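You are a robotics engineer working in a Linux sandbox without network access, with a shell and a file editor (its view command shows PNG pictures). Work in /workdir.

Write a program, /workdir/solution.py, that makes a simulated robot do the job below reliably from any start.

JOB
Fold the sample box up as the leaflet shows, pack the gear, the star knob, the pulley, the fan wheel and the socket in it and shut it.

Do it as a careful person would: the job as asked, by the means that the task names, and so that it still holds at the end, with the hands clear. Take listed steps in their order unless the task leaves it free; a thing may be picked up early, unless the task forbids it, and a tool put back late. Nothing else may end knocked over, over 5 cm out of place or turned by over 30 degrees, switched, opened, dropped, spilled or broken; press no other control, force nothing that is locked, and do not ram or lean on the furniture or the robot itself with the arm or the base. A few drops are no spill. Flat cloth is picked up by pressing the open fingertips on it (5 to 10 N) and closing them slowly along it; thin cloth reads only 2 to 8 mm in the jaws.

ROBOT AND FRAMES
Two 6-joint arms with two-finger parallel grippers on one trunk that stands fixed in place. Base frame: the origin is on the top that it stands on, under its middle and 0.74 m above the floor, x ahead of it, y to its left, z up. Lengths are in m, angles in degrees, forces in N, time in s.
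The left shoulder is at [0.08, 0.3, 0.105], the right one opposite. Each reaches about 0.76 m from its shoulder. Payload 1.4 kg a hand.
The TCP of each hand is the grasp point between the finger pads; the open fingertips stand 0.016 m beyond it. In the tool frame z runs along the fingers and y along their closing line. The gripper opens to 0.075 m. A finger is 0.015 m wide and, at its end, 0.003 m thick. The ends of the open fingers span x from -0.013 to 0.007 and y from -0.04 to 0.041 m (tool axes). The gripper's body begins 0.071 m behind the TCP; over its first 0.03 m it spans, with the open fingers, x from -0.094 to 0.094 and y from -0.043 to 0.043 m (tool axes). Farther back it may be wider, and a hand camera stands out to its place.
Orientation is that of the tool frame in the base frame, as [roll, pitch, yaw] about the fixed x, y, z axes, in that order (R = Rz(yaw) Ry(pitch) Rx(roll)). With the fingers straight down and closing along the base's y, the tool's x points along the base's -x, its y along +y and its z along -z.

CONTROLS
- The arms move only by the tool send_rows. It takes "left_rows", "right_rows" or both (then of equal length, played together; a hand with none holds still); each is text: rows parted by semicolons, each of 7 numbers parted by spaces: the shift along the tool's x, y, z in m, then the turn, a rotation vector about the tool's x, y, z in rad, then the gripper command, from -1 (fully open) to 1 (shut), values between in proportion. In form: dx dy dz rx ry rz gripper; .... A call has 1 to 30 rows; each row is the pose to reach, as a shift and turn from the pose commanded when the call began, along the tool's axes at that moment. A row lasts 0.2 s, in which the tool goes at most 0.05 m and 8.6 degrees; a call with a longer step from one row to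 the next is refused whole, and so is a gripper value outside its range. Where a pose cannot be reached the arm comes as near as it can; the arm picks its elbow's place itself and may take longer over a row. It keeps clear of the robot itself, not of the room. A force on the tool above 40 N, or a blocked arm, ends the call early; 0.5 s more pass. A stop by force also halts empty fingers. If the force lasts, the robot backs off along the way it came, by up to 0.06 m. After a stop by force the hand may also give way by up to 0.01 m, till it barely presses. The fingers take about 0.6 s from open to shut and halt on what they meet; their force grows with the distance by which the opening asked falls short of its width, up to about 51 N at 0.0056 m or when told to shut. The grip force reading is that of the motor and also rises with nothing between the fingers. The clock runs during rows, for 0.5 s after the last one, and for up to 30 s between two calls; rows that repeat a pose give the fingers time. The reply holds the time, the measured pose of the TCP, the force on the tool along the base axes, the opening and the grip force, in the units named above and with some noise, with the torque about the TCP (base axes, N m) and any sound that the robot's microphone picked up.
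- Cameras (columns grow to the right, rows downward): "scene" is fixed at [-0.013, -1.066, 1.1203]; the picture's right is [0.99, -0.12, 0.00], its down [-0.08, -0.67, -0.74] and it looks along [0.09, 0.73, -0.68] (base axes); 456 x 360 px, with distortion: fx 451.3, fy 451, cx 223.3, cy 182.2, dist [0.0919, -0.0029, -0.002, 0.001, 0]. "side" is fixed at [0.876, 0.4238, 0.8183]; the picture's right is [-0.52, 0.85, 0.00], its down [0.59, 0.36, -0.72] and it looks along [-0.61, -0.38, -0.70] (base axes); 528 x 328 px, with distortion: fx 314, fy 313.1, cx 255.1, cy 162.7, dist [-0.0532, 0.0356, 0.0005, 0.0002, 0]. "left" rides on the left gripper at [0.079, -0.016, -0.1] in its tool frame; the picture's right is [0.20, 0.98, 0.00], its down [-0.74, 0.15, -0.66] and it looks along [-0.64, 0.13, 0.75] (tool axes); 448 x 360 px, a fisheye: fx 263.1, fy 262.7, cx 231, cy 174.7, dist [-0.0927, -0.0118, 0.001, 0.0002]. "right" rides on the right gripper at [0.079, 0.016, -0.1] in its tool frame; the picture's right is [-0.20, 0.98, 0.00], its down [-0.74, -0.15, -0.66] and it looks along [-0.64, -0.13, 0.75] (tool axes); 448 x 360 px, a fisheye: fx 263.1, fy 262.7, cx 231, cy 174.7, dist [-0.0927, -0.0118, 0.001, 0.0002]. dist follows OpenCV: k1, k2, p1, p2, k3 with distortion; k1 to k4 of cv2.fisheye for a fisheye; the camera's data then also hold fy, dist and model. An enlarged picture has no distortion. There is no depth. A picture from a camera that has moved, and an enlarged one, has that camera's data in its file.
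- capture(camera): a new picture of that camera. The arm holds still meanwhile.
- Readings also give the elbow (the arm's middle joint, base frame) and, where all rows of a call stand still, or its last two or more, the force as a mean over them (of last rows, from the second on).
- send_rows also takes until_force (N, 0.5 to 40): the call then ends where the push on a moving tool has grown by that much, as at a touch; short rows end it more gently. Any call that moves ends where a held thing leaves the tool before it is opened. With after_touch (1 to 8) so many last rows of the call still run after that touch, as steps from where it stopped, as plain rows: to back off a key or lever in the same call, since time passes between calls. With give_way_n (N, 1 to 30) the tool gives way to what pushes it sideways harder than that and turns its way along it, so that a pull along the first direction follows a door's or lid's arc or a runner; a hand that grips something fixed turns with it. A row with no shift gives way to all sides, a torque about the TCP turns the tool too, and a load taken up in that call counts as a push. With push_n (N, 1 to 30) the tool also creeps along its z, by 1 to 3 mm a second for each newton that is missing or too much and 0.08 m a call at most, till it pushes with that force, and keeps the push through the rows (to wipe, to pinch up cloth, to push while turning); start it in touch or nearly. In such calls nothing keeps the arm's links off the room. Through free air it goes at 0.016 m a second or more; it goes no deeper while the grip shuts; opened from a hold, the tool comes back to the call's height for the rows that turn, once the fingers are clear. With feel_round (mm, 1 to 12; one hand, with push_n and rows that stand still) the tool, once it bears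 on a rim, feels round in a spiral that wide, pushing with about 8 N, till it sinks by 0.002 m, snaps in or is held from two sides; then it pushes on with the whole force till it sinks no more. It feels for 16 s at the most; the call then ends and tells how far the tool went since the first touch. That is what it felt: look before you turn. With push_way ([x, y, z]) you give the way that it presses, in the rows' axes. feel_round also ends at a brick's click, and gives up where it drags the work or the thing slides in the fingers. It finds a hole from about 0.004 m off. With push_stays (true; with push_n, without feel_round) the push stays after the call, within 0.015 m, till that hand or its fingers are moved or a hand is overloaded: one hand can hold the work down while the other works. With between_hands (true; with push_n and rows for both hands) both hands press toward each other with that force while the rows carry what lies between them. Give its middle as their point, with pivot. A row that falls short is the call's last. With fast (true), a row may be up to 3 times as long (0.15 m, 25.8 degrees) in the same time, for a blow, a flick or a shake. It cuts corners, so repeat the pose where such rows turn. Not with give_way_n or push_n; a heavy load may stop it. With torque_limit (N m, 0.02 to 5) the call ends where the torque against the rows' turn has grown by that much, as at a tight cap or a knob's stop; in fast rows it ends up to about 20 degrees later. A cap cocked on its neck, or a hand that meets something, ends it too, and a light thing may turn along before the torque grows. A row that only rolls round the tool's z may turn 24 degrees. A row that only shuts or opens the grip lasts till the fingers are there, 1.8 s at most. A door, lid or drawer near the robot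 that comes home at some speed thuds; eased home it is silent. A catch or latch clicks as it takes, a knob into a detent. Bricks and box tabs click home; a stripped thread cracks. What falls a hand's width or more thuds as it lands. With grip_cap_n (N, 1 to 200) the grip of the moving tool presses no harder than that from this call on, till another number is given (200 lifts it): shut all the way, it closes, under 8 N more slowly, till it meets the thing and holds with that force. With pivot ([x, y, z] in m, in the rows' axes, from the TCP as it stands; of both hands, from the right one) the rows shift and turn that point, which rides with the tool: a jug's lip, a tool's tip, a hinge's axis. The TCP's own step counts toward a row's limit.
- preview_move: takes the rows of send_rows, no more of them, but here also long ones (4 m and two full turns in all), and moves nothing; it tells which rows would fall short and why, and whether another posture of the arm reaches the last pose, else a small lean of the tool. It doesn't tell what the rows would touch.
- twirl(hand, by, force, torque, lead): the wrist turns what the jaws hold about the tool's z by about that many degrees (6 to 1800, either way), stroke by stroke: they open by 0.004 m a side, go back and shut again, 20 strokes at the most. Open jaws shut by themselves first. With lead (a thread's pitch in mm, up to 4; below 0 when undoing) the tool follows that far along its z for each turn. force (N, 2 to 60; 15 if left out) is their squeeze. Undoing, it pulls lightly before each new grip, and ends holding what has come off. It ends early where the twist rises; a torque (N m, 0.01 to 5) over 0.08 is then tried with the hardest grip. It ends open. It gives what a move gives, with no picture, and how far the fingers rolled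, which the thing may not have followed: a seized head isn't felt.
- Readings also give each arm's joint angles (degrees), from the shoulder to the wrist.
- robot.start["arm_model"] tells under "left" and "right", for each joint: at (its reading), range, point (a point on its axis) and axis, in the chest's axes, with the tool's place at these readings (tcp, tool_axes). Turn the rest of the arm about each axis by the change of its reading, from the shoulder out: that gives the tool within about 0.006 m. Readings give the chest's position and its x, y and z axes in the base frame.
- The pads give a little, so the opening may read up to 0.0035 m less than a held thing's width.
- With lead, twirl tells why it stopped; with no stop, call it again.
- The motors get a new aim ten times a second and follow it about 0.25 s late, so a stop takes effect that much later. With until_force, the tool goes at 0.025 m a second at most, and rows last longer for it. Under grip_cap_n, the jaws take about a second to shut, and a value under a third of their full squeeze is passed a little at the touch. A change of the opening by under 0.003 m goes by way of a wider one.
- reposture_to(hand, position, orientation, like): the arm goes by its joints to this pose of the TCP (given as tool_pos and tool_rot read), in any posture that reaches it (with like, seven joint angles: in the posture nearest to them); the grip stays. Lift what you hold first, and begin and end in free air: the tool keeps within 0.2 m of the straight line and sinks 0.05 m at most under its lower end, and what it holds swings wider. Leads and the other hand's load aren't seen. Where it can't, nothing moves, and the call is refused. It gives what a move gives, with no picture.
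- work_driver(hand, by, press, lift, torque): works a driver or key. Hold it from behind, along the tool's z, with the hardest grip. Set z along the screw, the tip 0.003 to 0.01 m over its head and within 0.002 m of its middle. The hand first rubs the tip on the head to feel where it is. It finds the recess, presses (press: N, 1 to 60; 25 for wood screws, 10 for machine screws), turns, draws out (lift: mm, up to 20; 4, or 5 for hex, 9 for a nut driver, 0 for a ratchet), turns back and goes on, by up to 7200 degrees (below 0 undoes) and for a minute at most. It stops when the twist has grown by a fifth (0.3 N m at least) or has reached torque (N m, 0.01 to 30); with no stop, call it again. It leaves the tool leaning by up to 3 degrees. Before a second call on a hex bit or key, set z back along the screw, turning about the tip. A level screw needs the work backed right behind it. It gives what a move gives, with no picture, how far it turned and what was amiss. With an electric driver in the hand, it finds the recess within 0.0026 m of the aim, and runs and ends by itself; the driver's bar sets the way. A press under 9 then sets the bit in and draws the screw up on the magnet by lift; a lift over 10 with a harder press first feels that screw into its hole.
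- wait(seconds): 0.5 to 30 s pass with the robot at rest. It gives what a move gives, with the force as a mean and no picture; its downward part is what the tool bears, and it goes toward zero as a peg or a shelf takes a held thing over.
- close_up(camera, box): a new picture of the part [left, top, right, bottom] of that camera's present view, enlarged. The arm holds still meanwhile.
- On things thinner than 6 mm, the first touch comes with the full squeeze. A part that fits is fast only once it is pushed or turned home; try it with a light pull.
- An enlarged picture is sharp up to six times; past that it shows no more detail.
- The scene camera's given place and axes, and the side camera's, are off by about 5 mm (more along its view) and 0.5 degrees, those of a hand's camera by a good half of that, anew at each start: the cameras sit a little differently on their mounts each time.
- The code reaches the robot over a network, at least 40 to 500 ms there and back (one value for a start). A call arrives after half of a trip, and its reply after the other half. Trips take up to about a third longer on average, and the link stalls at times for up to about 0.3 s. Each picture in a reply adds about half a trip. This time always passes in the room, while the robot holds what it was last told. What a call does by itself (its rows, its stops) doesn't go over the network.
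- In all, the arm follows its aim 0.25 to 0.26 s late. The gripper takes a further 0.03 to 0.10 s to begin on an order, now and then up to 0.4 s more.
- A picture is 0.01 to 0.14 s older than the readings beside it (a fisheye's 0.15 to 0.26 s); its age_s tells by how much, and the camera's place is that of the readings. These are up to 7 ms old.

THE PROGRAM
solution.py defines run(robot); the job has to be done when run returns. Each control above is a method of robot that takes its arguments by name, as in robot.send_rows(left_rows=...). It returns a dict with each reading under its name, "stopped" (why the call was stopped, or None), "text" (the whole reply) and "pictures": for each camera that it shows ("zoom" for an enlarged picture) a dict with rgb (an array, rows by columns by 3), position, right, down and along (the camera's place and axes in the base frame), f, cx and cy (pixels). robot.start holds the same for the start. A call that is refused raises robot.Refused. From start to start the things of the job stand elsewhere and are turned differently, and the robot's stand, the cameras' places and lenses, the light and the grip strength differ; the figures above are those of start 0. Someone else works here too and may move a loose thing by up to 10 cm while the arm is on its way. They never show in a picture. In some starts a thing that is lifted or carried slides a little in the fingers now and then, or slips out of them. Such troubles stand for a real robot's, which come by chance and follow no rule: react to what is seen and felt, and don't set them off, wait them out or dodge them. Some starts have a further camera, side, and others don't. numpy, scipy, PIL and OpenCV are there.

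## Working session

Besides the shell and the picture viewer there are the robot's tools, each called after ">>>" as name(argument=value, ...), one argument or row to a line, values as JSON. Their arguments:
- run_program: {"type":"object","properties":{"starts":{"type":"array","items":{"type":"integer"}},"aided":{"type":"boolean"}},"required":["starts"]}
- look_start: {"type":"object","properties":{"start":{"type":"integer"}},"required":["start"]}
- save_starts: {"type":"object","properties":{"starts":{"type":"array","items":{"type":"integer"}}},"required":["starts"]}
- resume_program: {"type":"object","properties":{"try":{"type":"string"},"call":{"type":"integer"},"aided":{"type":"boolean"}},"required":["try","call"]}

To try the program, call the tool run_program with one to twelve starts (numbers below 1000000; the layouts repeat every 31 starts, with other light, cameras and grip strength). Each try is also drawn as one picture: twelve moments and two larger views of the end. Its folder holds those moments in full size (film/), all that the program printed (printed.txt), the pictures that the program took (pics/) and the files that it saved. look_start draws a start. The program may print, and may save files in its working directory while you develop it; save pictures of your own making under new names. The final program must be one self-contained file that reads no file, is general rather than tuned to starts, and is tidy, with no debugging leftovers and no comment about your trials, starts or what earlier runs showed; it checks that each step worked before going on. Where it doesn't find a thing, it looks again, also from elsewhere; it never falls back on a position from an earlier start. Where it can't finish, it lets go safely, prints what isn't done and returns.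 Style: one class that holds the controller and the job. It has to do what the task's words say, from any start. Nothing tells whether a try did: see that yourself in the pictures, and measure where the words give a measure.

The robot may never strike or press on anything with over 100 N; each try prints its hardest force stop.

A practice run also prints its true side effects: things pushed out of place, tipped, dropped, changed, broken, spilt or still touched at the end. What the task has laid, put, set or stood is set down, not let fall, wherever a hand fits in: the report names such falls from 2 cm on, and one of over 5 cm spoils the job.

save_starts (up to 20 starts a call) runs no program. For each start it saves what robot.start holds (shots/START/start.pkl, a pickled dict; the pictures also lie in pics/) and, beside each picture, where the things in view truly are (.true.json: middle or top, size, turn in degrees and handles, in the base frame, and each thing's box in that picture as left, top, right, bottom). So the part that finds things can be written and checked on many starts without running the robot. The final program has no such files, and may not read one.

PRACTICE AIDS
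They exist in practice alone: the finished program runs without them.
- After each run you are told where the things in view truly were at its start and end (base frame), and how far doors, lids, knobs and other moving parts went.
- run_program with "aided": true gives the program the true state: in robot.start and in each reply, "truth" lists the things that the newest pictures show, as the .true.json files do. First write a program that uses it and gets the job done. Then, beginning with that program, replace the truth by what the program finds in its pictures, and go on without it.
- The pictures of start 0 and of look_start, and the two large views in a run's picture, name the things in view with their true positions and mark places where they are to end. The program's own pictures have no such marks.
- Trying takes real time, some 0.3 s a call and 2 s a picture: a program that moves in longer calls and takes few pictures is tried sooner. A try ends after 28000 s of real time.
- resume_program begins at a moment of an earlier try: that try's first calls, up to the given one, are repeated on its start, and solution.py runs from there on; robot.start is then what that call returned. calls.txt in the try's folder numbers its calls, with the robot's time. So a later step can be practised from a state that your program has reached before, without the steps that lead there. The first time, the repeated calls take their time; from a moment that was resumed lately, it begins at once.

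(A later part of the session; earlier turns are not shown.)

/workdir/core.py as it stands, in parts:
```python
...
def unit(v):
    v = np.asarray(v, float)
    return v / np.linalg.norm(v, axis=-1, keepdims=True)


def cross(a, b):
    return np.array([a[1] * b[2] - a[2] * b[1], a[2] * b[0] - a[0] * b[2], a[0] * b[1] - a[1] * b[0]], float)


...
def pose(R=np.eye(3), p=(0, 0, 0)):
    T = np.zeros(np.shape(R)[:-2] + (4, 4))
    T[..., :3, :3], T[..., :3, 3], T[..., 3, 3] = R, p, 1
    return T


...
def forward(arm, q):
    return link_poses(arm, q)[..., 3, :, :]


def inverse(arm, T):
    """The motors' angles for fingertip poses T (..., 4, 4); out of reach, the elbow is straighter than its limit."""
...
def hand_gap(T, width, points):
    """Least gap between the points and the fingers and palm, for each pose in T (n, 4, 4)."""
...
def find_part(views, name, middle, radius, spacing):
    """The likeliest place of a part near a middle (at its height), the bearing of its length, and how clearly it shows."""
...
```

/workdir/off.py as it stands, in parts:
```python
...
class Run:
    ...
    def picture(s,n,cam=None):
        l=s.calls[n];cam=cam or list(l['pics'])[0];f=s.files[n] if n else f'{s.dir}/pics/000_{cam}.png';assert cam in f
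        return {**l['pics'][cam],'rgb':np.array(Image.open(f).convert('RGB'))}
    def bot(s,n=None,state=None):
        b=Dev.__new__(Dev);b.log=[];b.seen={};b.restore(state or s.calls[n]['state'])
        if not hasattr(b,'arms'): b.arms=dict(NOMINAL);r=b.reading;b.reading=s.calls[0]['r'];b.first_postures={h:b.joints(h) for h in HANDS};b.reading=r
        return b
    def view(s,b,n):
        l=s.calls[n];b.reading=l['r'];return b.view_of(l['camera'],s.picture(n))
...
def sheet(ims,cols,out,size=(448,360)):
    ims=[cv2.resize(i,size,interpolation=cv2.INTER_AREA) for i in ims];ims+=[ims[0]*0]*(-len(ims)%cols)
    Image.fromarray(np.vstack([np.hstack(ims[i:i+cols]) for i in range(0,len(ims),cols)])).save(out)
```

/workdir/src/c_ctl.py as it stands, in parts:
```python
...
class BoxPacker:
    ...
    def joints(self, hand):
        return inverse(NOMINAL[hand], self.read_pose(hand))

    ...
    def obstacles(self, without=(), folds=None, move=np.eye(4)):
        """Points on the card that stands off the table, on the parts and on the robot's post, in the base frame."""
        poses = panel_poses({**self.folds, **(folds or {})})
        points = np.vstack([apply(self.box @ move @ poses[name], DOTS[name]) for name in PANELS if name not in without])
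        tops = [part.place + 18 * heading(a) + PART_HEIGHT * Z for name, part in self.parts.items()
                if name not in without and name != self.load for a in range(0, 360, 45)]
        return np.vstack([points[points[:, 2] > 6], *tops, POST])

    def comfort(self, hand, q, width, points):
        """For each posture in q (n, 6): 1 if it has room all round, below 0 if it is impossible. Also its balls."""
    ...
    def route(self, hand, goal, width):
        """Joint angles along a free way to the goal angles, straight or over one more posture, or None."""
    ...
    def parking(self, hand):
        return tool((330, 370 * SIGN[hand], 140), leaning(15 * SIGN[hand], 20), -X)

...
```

```bash
cd /workdir; python3 - <<'E'
from off import *
R=Run('053_start0')
for n in range(1,17):
    l=R.calls[n];r=l['r']
    if l['control']=='send_rows':print(n,r['time'],r['left_tool_pos'],r['left_joint angles'])
b=R.bot(16);q0=b.joints('left');q1=inverse(b.arms['left'],b.parking('left'))
q=np.linspace(q0,q1,9);print(b.comfort('left',q,75,b.obstacles())[0],forward(b.arms['left'],q)[:,:3,3])
E
```

```text
1 1.6 [0.3246, 0.3653, 0.1549] [-11.0, -8.6, 0.0, 105.7, 63.1, 91.5, -12.2]
2 3.2 [0.3246, 0.3651, 0.1548] [-10.9, -8.6, 0.0, 105.7, 63.1, 91.5, -12.2]
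5 8.4 [0.2316, 0.1668, 0.1305] [17.7, -12.9, 0.0, 117.3, 80.9, 50.0, -105.6]
7 11.6 [0.1886, 0.0383, 0.0847] [77.5, -29.3, 0.0, 150.4, 17.9, 98.7, -90.1]
9 14.1 [0.1905, -0.0411, 0.1112] [80.8, 31.1, 0.0, 72.2, 81.6, 105.8, -43.1]
11 17.4 [0.182, 0.1103, 0.0763] [32.3, -21.9, 0.0, 139.7, 42.9, 46.3, -38.4]
13 19.7 [0.1621, 0.0283, 0.0815] [79.0, -20.3, 0.0, 138.4, 23.4, 112.0, 20.5]
15 22.4 [0.1857, -0.0446, 0.1097] [71.3, 27.1, 0.0, 73.5, 81.4, 106.6, 67.0]
[0.6 0.8 1.0 1.0 1.0 1.0 1.0 1.0 1.0] [[190 -43 94]
 [241 -3.6 104]
 [283 43 113]
 [316 95 121]
 [338 151 127]
 [350 208 132]
 [353 264 136]
 [346 319 138]
 [330 370 140]]
```

```bash
cd /workdir; sed -n '/^def find_board/,$p' src/b_see.py; sed -n '/MARK.*fold the lid flap/,$p' runs/053_start5/dev.txt | grep -v "look  | err box [^a-z]*share\|holder\|MARK\|put l\|plan  m" | cut -c1-150; python3 - <<'E'
from off import *
R=Run('053_start2')
for n in range(460,479):
    l=R.calls[n];r=l['r'];T={t['name']:t for t in l['truth'] or []}
    print(n,l['control'],r['time'],r['left_tool_pos'],r['right_tool_pos'],T.get('sample box',{}).get('centre'))
E
```

```text
def find_board(views):
    """The corners of the green board, or None."""
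    grid = ground_grid((330, 100), 600, 3, BOARD_HEIGHT)
    greens = [seen(view, np.float32(view.colour[..., 1] - view.colour[..., ::2].max(-1) > 0.06)
                   * (view.colour[..., 1] - view.colour[..., 0] > 0.22), grid) for view in views]
    green = cv2.morphologyEx(np.uint8(mean_of(greens) > 0.5), cv2.MORPH_OPEN, np.ones((3, 3)))
    count, labels, stats, _ = cv2.connectedComponentsWithStats(cv2.dilate(green, np.ones((9, 9))))
    if count < 2 or stats[1:, 4].max() < 1500:
        return None
    points = grid[(labels == 1 + stats[1:, 4].argmax()) & (green > 0)]
    return cv2.boxPoints(cv2.minAreaRect(np.float32(points[:, :2])))


def mean_of(images):
    """The mean of the images where they have values; 0 where none has."""
    return np.nansum(images, 0) / np.maximum(1, np.isfinite(images).sum(0))


def likeness(view, name):
    """An image that is higher by about 1 on a part than around it."""
    red, green, blue = np.moveaxis(view.colour, -1, 0)
    tint = np.ptp(view.colour, axis=-1)
    if name == 'gear':
        return 1.4 * view.shade - tint
    if name == 'star knob':
        return -0.7 * view.shade - 1.5 * tint
    if name == 'pulley':
        return ramp(red - green, 0.33, 0.45) * ramp(green - blue, 0.2, 0.3)
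    if name == 'socket':
        return ramp(red - green, 0.4, 0.75) * ramp(green - blue, 0.35, 0.2)
    return ramp(blue - green, 0.15, 0.35)


def find_part(views, name, middle, radius, spacing):
    """The likeliest place of a part near a middle (at its height), the bearing of its length, and how clearly it shows."""
    grid = ground_grid(middle, radius + 40, spacing, middle[2] + PART_HEIGHT * (0.4 if name in ('gear', 'star knob') else 0.5))
    images, scores = [seen(view, likeness(view, name), grid) for view in views], []

    def patch_mean(image, size):
        disc = cv2.getStructuringElement(cv2.MORPH_ELLIPSE, (2 * round(size / spacing) + 1,) * 2).astype(np.float32)
        total, count = (cv2.filter2D(np.float32(part), -1, disc, borderType=cv2.BORDER_CONSTANT)
                        for part in (np.nan_to_num(image), np.isfinite(image)))
        return np.where(count > 0.8 * disc.sum(), total / np.maximum(count, 1), np.nan)

    for image in images:
        ring = [np.roll(patch_mean(image, 5), np.int32(np.round(30 / spacing * heading(a)[:2])), (0, 1)) for a in range(0, 360, 45)]
        ring = np.sort(np.nan_to_num(ring, nan=-np.inf), 0)
        scores.append(np.where(np.isfinite(ring[2]), patch_mean(image, 19) - ring[-2], np.nan))
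    score = mean_of(scores) * (np.hypot(*np.moveaxis(grid - middle, -1, 0)[:2]) < radius)
    top = grid[np.unravel_index(score.argmax(), score.shape)]
    near = np.linalg.norm(grid - top, axis=-1) < 29
    image = mean_of(images)[near]
    weights = ramp(image, *np.percentile(image, (25, 75)) + (0, 1e-6)) > 0.5
    points = grid[near][weights | ~weights.any()][:, :2]
    return Part(np.r_[points.mean(0), middle[2]], bearing(np.linalg.eigh(np.cov(points.T))[1][:, 1])), score.max()
439 station [310 -25] 0 merit 1.05 
448 pinch l at [-85 28 64] lag [-1.4 -0.9 0.2] F [-0.1 0.1 1.0] w 2.7 
454 look f=0 | err box [2.6 0.2] 0.2  share 0.80 cpu 0.1
457 look moved [-2.7 -0.2] -0  | err box [1.7 0.1] 0.2 lf+6 share 0.86 cpu 0.1
458 spot gear True g [6.5 -0.3] in box [143 252] z [0.008, 0.026] tilt 0
461 picked l at [149 252 12.4] lag [0.8 -0.1 -0.7] F [-0.0 -0.3 -0.3] w 38.0 
468 spot gear True g [6.4 0.6] in box [-51 33] z [0.003, 0.021] tilt 0
474 look  | err box [1.7 0.1] 0.2 lf+6 share 0.83 cpu 0.1
475 spot star knob True sk [4.1 2.1] in box [216 284] z [0.008, 0.026] tilt 0
478 picked l at [220 286 12.5] lag [-0.1 0.1 -0.8] F [-0.3 0.1 -0.4] w 37.1 
485 spot star knob True sk [4.8 -0.2] in box [41 33] z [0.003, 0.021] tilt 0
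491 look  | err box [1.7 0.1] 0.1 lf+6 share 0.85 cpu 0.1
492 spot pulley True p [2.3 3.9] in box [112 324] z [0.008, 0.026] tilt 0
495 picked l at [113 327 10.9] lag [1.3 0.2 -0.4] F [0.3 -0.3 1.0] w 38.3 
502 spot pulley True p [2.3 0.8] in box [-50 -29] z [0.003, 0.021] tilt 0
508 look  | err box [1.8 0.2] 0.1 lf+6 share 0.87 cpu 0.1
509 spot fan wheel True fw [6.1 0.9] in box [185 355] z [0.008, 0.026] tilt 0
512 picked l at [191 356 13.4] lag [1.0 -0.4 -0.4] F [-1.7 -1.1 0.0] w 39.1 
519 spot fan wheel True fw [7.0 -1.5] in box [39 -28] z [0.003, 0.021] tilt 0
526 look  | err box [2.0 0.3] 0.0 lf+6 share 0.82 cpu 0.1
527 spot socket True s [2.6 -1.4] yaw -13 in box [80 396] z [0.008, 0.026] tilt 0
530 picked l at [82 395 11.8] lag [1.0 -0.2 -0.0] F [-0.1 -0.5 0.1] w 40.0 
537 spot socket True s [6.5 -5.4] yaw -4 in box [-4.2 7.5] z [0.003, 0.021] tilt 0
540 station [313 -26] 0 merit 1.00 
  plan bw l lf m0.90: l (-1, 15, 0) | r (-1, 0, 0) [0.0 -72]
545 look  | err box [1.7 0.2] 0.4 lf+6 share 0.87 cpu 0.1
550 look  | err box [1.6 -0.1] 0.3 lf+6 share 0.80 cpu 0.1
552 rise l at [-1.7 96 165] lag [1.7 -0.7 0.1] F [-1.0 1.2 -0.4] w 0.0 l=4
554 over l at [-1.8 82 129] lag [1.8 2.0 -2.9] F [0.6 2.1 2.4] w 0.0 
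556 over l at [-1.7 87 72] lag [1.7 2.3 -3.6] F [-0.9 0.1 1.9] w 44.7 bw=90 lbe=89 rbe=89
558 over l at [-3.2 64 62] lag [3.2 3.0 -6.9] F [-1.5 10.2 7.4] w 49.7 lbe=91 l=32
560 over l at [-2.5 60 56] lag [2.5 3.7 -4.1] F [-0.2 2.5 1.4] w 47.6 l=47 rbe=91
562 over l at [-2.8 57 51] lag [2.8 4.7 -2.4] F [0.6 3.7 3.3] w 46.2 moved [-1.7 -2.2] -0 l=63
564 relax l at [-0.8 59 49] lag [0.8 2.1 -0.6] F [-1.8 0.1 2.5] w 46.2 moved [-1.7 -2.2] -0 l=64
568 look rbe=90 | err box [1.4 0.1] 0.2 lbe-4 rbe-6 share 0.90 cpu 0.1
570 tuck r at [-1.0 -75 90] lag [1.0 1.2 -0.7] F [-0.2 -0.7 1.8] w 0.0 lbe=89 l=67 lf=60
572 tuck r at [-1.3 -70 79] lag [1.3 1.0 2.0] F [-1.0 -2.7 2.0] w 0.0 bw=85 l=73 lf=72
574 tuck r at [-1.1 -61 75] lag [1.1 -0.5 2.6] F [-0.7 -3.8 0.9] w 0.0 lf=93
576 tuck r at [-1.3 -55 74] lag [1.3 -3.0 -0.7] F [0.5 -4.3 1.0] w 0.0 lf=110
578 tuck r at [-2.3 -54 64] lag [2.3 -5.9 -3.0] F [0.1 -2.4 0.2] w 0.0 
580 tuck r at [-2.3 -56 53] lag [2.3 -7.1 -4.7] F [-2.3 -2.0 1.8] w 0.0 moved [-1.0 2.9] -0 l=77 lf=107
582 clasp l at [-2.3 56 45] lag [2.3 3.1 -2.3] F [-1.6 7.2 6.9] w 42.7 bw=90 lf=123
584 free r at [-2.3 -53 83] lag [2.3 0.6 -0.8] F [-1.9 -0.8 -0.6] w 0.0 moved [-1.1 -3.7] -0 bw=88 l=81 lf=94
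586 press r at [-0.5 -55 45] lag [0.5 3.2 2.1] F [-0.7 1.1 1.6] w 0.0 moved [-1.1 -4.1] -0 l=93 lf=86
592 look moved [-1.1 -4.1] -0  | err box [1.7 0.0] 0.3 l-3 lbe-4 share 0.77 cpu 0.3
DONE
end n 594 t 802 real 1542 cpu 34
460 send_rows 757.5 [0.1796, 0.1703, 0.0795] [0.3531, -0.0789, 0.0396] None
461 send_rows 759.1 [0.1796, 0.1702, 0.0796] [0.3429, -0.0863, 0.0919] None
462 close_up 759.1 [0.1796, 0.1702, 0.0796] [0.3429, -0.0863, 0.0919] [0.318, -0.034, 0.002]
463 close_up 759.1 [0.1796, 0.1702, 0.0796] [0.3429, -0.0863, 0.0919] [0.318, -0.034, 0.002]
464 capture 759.1 [0.1796, 0.1702, 0.0796] [0.3429, -0.0863, 0.0919] [0.318, -0.034, 0.002]
465 capture 759.1 [0.1796, 0.1702, 0.0796] [0.3429, -0.0863, 0.0919] [0.318, -0.034, 0.002]
466 send_rows 764.4 [0.5138, 0.1645, 0.0837] [0.3431, -0.0862, 0.0922] None
467 close_up 764.4 [0.5138, 0.1645, 0.0837] [0.3431, -0.0862, 0.0922] [0.374, -0.076, 0.002]
468 close_up 764.4 [0.5138, 0.1645, 0.0837] [0.3431, -0.0862, 0.0922] [0.374, -0.076, 0.002]
469 capture 764.4 [0.5138, 0.1645, 0.0837] [0.3431, -0.0862, 0.0922] [0.374, -0.076, 0.002]
470 capture 764.4 [0.5138, 0.1645, 0.0837] [0.3431, -0.0862, 0.0922] [0.374, -0.076, 0.002]
471 capture 764.4 [0.5138, 0.1645, 0.0837] [0.3431, -0.0862, 0.0922] [0.374, -0.076, 0.002]
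472 capture 764.4 [0.5138, 0.1645, 0.0837] [0.3431, -0.0862, 0.0922] [0.374, -0.076, 0.002]
473 capture 764.4 [0.5138, 0.1645, 0.0837] [0.3431, -0.0862, 0.0922] [0.374, -0.076, 0.002]
474 capture 764.4 [0.5138, 0.1645, 0.0837] [0.3431, -0.0862, 0.0922] [0.374, -0.076, 0.002]
475 close_up 764.4 [0.5138, 0.1645, 0.0837] [0.3431, -0.0862, 0.0922] [0.374, -0.076, 0.002]
476 close_up 764.4 [0.5138, 0.1645, 0.0837] [0.3431, -0.0862, 0.0922] [0.374, -0.076, 0.002]
477 capture 764.4 [0.5138, 0.1645, 0.0837] [0.3431, -0.0862, 0.0922] [0.374, -0.076, 0.002]
478 capture 764.4 [0.5138, 0.1645, 0.0837] [0.3431, -0.0862, 0.0922] [0.374, -0.076, 0.002]
```

```bash
cd /workdir; cat > t30.py <<'E'
from off import *
ims=[]
for name,ns in (('053_start2',[499,517,535,552,570,510,545,580]),('053_start5',[458,475,492,509,527,468,519,537])):
    R=Run(name)
    for n in ns: ims.append(R.picture(n)['rgb'])
sheet(ims,4,'v/a.png',(380,305))
R=Run('053_start2');b=R.bot(465);q0=b.joints('left');b2=R.bot(466);q1=b2.joints('left')
st=b.route('left',q1,66);q=np.vstack([np.linspace(st[0],st[1],9),np.linspace(st[1],st[2],9)[1:]])
print(b.comfort('left',q,66,b.obstacles())[0],hand_gap(forward(b.arms['left'],q),66,b.obstacles()))
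E
python3 t30.py
```

```text
[1.0 1.0 1.0 1.0 1.0 1.0 1.0 1.0 1.0 1.0 1.0 1.0 1.0 1.0 1.0 1.0 1.0] [32 32 32 33 33 33 34 34 34 35 35 35 36 36 36 37 37]
```

View /workdir/v/a.png

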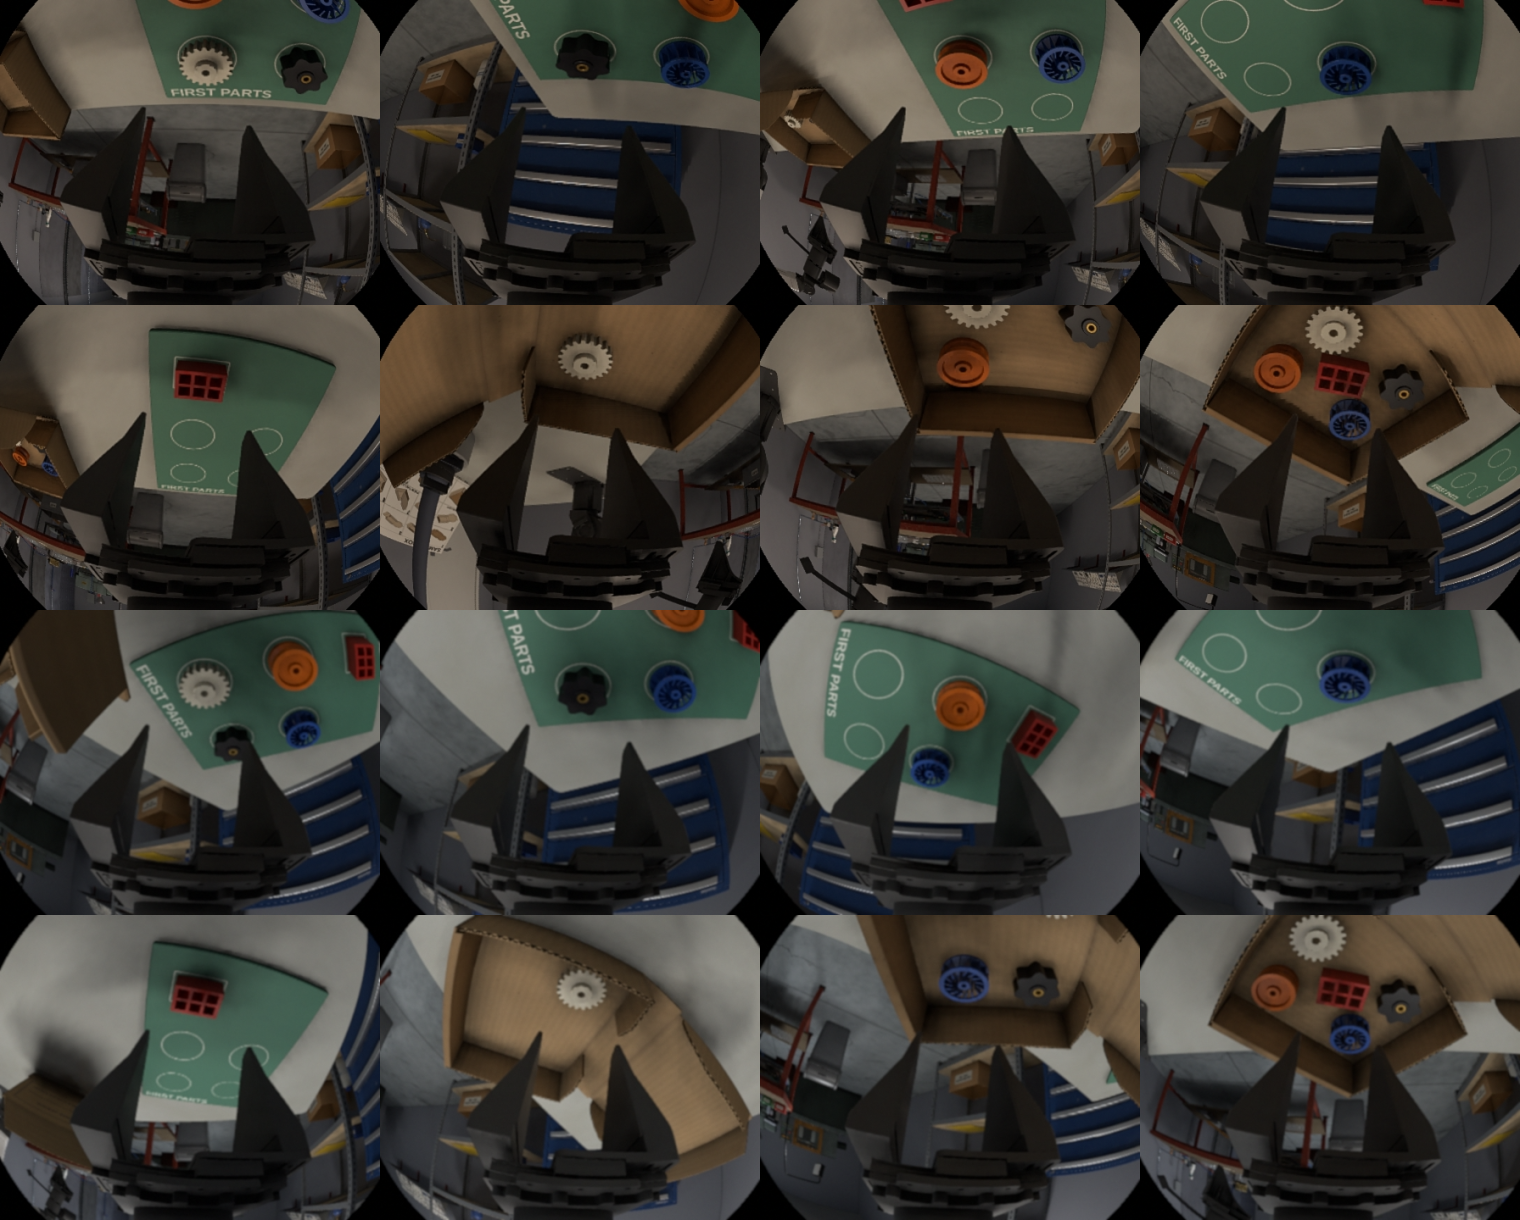

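```bash
cd /workdir; cat > t31.py <<'E'
from off import *
import re
R=Run('053_start2');b=R.bot(465);q0=b.joints('left');b2=R.bot(466);q1=b2.joints('left');b.aim['left']=Way(forward(b.arms['left'],q0))
st=b.route('left',q1,66);q=np.vstack([np.linspace(st[0],st[1],9),np.linspace(st[1],st[2],9)[1:]])
print(b.comfort('left',q,66,b.obstacles())[0],hand_gap(forward(b.arms['left'],q),66,b.obstacles()))
res={}
for name in sys.argv[1:]:
    R=Run(name)
    for m in re.finditer(r'^(\d+) spot ([a-z ]+) True',open(R.dir+'/dev.txt').read(),re.M):
        n,part=int(m[1]),m[2];b=R.bot(n);v=R.view(b,n);T={t['name']:t for t in R.calls[n]['truth']}
        if part not in T or R.calls[n]['camera'] not in HANDS: continue
        c=np.array(T[part]['centre'])*1e3;c[2]-=9;d=c-v.pose[:3,3];u=unit(d*(1,1,0));tan=np.hypot(*d[:2])/(-d[2]-9)
        p=find_part([v],part,c,20,1.5)[0];e=p.place-c
        res.setdefault(part,[]).append((e@u,e@cross(Z,u),tan,e@u/tan))
for k,v in res.items(): print(k,*[np.array(x) for x in v],'mean dz %.1f'%np.mean(np.array(v)[:,3]))
E
python3 t31.py 053_start2 053_start5
```

```text
[-1.1 0.3 -0.8 1.0 1.0 1.0 1.0 1.0 1.0 1.0 1.0 1.0 1.0 1.0 1.0 1.0 1.0] [-7.0 7.8 -4.8 10.6 32 43 61 66 81 77 79 81 80 82 67 52 37]
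gear [13.5 2.8 0.9 15.4] [5.6 2.2 0.8 6.8] [6.6 -0.3 0.7 9.7] [5.9 -2.4 0.7 9.0] mean dz 10.2
star knob [3.5 -0.9 1.3 2.8] [4.4 -0.5 0.9 5.0] [4.3 0.8 0.7 6.1] [4.7 -1.4 0.7 7.0] mean dz 5.2
pulley [6.5 3.4 0.9 7.3] [7.7 -0.2 0.8 9.3] [4.3 0.9 0.5 8.4] [1.8 -1.5 0.5 3.8] mean dz 7.2
fan wheel [11.3 -0.8 0.9 12.1] [4.9 -1.6 0.8 5.8] [4.7 1.8 1.0 4.9] [6.9 -0.8 0.9 7.7] mean dz 7.6
socket [4.3 3.0 0.7 6.6] [7.2 -1.8 0.6 11.5] [2.6 1.3 0.7 3.7] [8.3 1.4 0.6 12.8] mean dz 8.7
```

```bash
cd /workdir && ls && wc -l src/*.py && cat mk.sh && cat ed.py
```

```text
__pycache__
cal1.pkl
core.py
core_v2.py
dev.py
devbot.py
ed.py
edges.pkl
mk
mk.sh
mock.py
mont.py
off.py
old
pics
pv.py
runs
shots
sight.pkl
sight2.pkl
solution.py
src
src_v1
src_v2
start0
t10.py
t11.py
t12.py
t13.py
t14.py
t15.py
t16.py
t17.py
t18.py
t19.py
t20.py
t21.py
t22.py
t23.py
t30.py
t31.py
t7.py
t8.py
t9.py
v
vis.py
  326 src/a_geo.py
  326 src/b_see.py
  347 src/c_ctl.py
  199 src/d_look.py
  354 src/e_fold.py
   84 src/f_pack.py
  158 src/g_job.py
 1794 total
cd /workdir; cat src/[a-z]_*.py > core.py
"edit helpers"
def sub(f,*pairs):
    f=f if '.' in f else __import__('glob').glob(f'/workdir/src/{f}_*.py')[0];s=open(f).read()
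    for a,b in zip(pairs[::2],pairs[1::2]):
        assert s.count(a)>=1,(f,a)
        s=s.replace(a,b)
    open(f,'w').write(s)
def cut(f,a,b,new):
    "replace from the text a up to (not including) the text b (None: the end)"
    f=f if '.' in f else __import__('glob').glob(f'/workdir/src/{f}_*.py')[0];s=open(f).read();i=s.index(a);j=s.index(b,i+1) if b else len(s)
    open(f,'w').write(s[:i]+new+s[j:])
```

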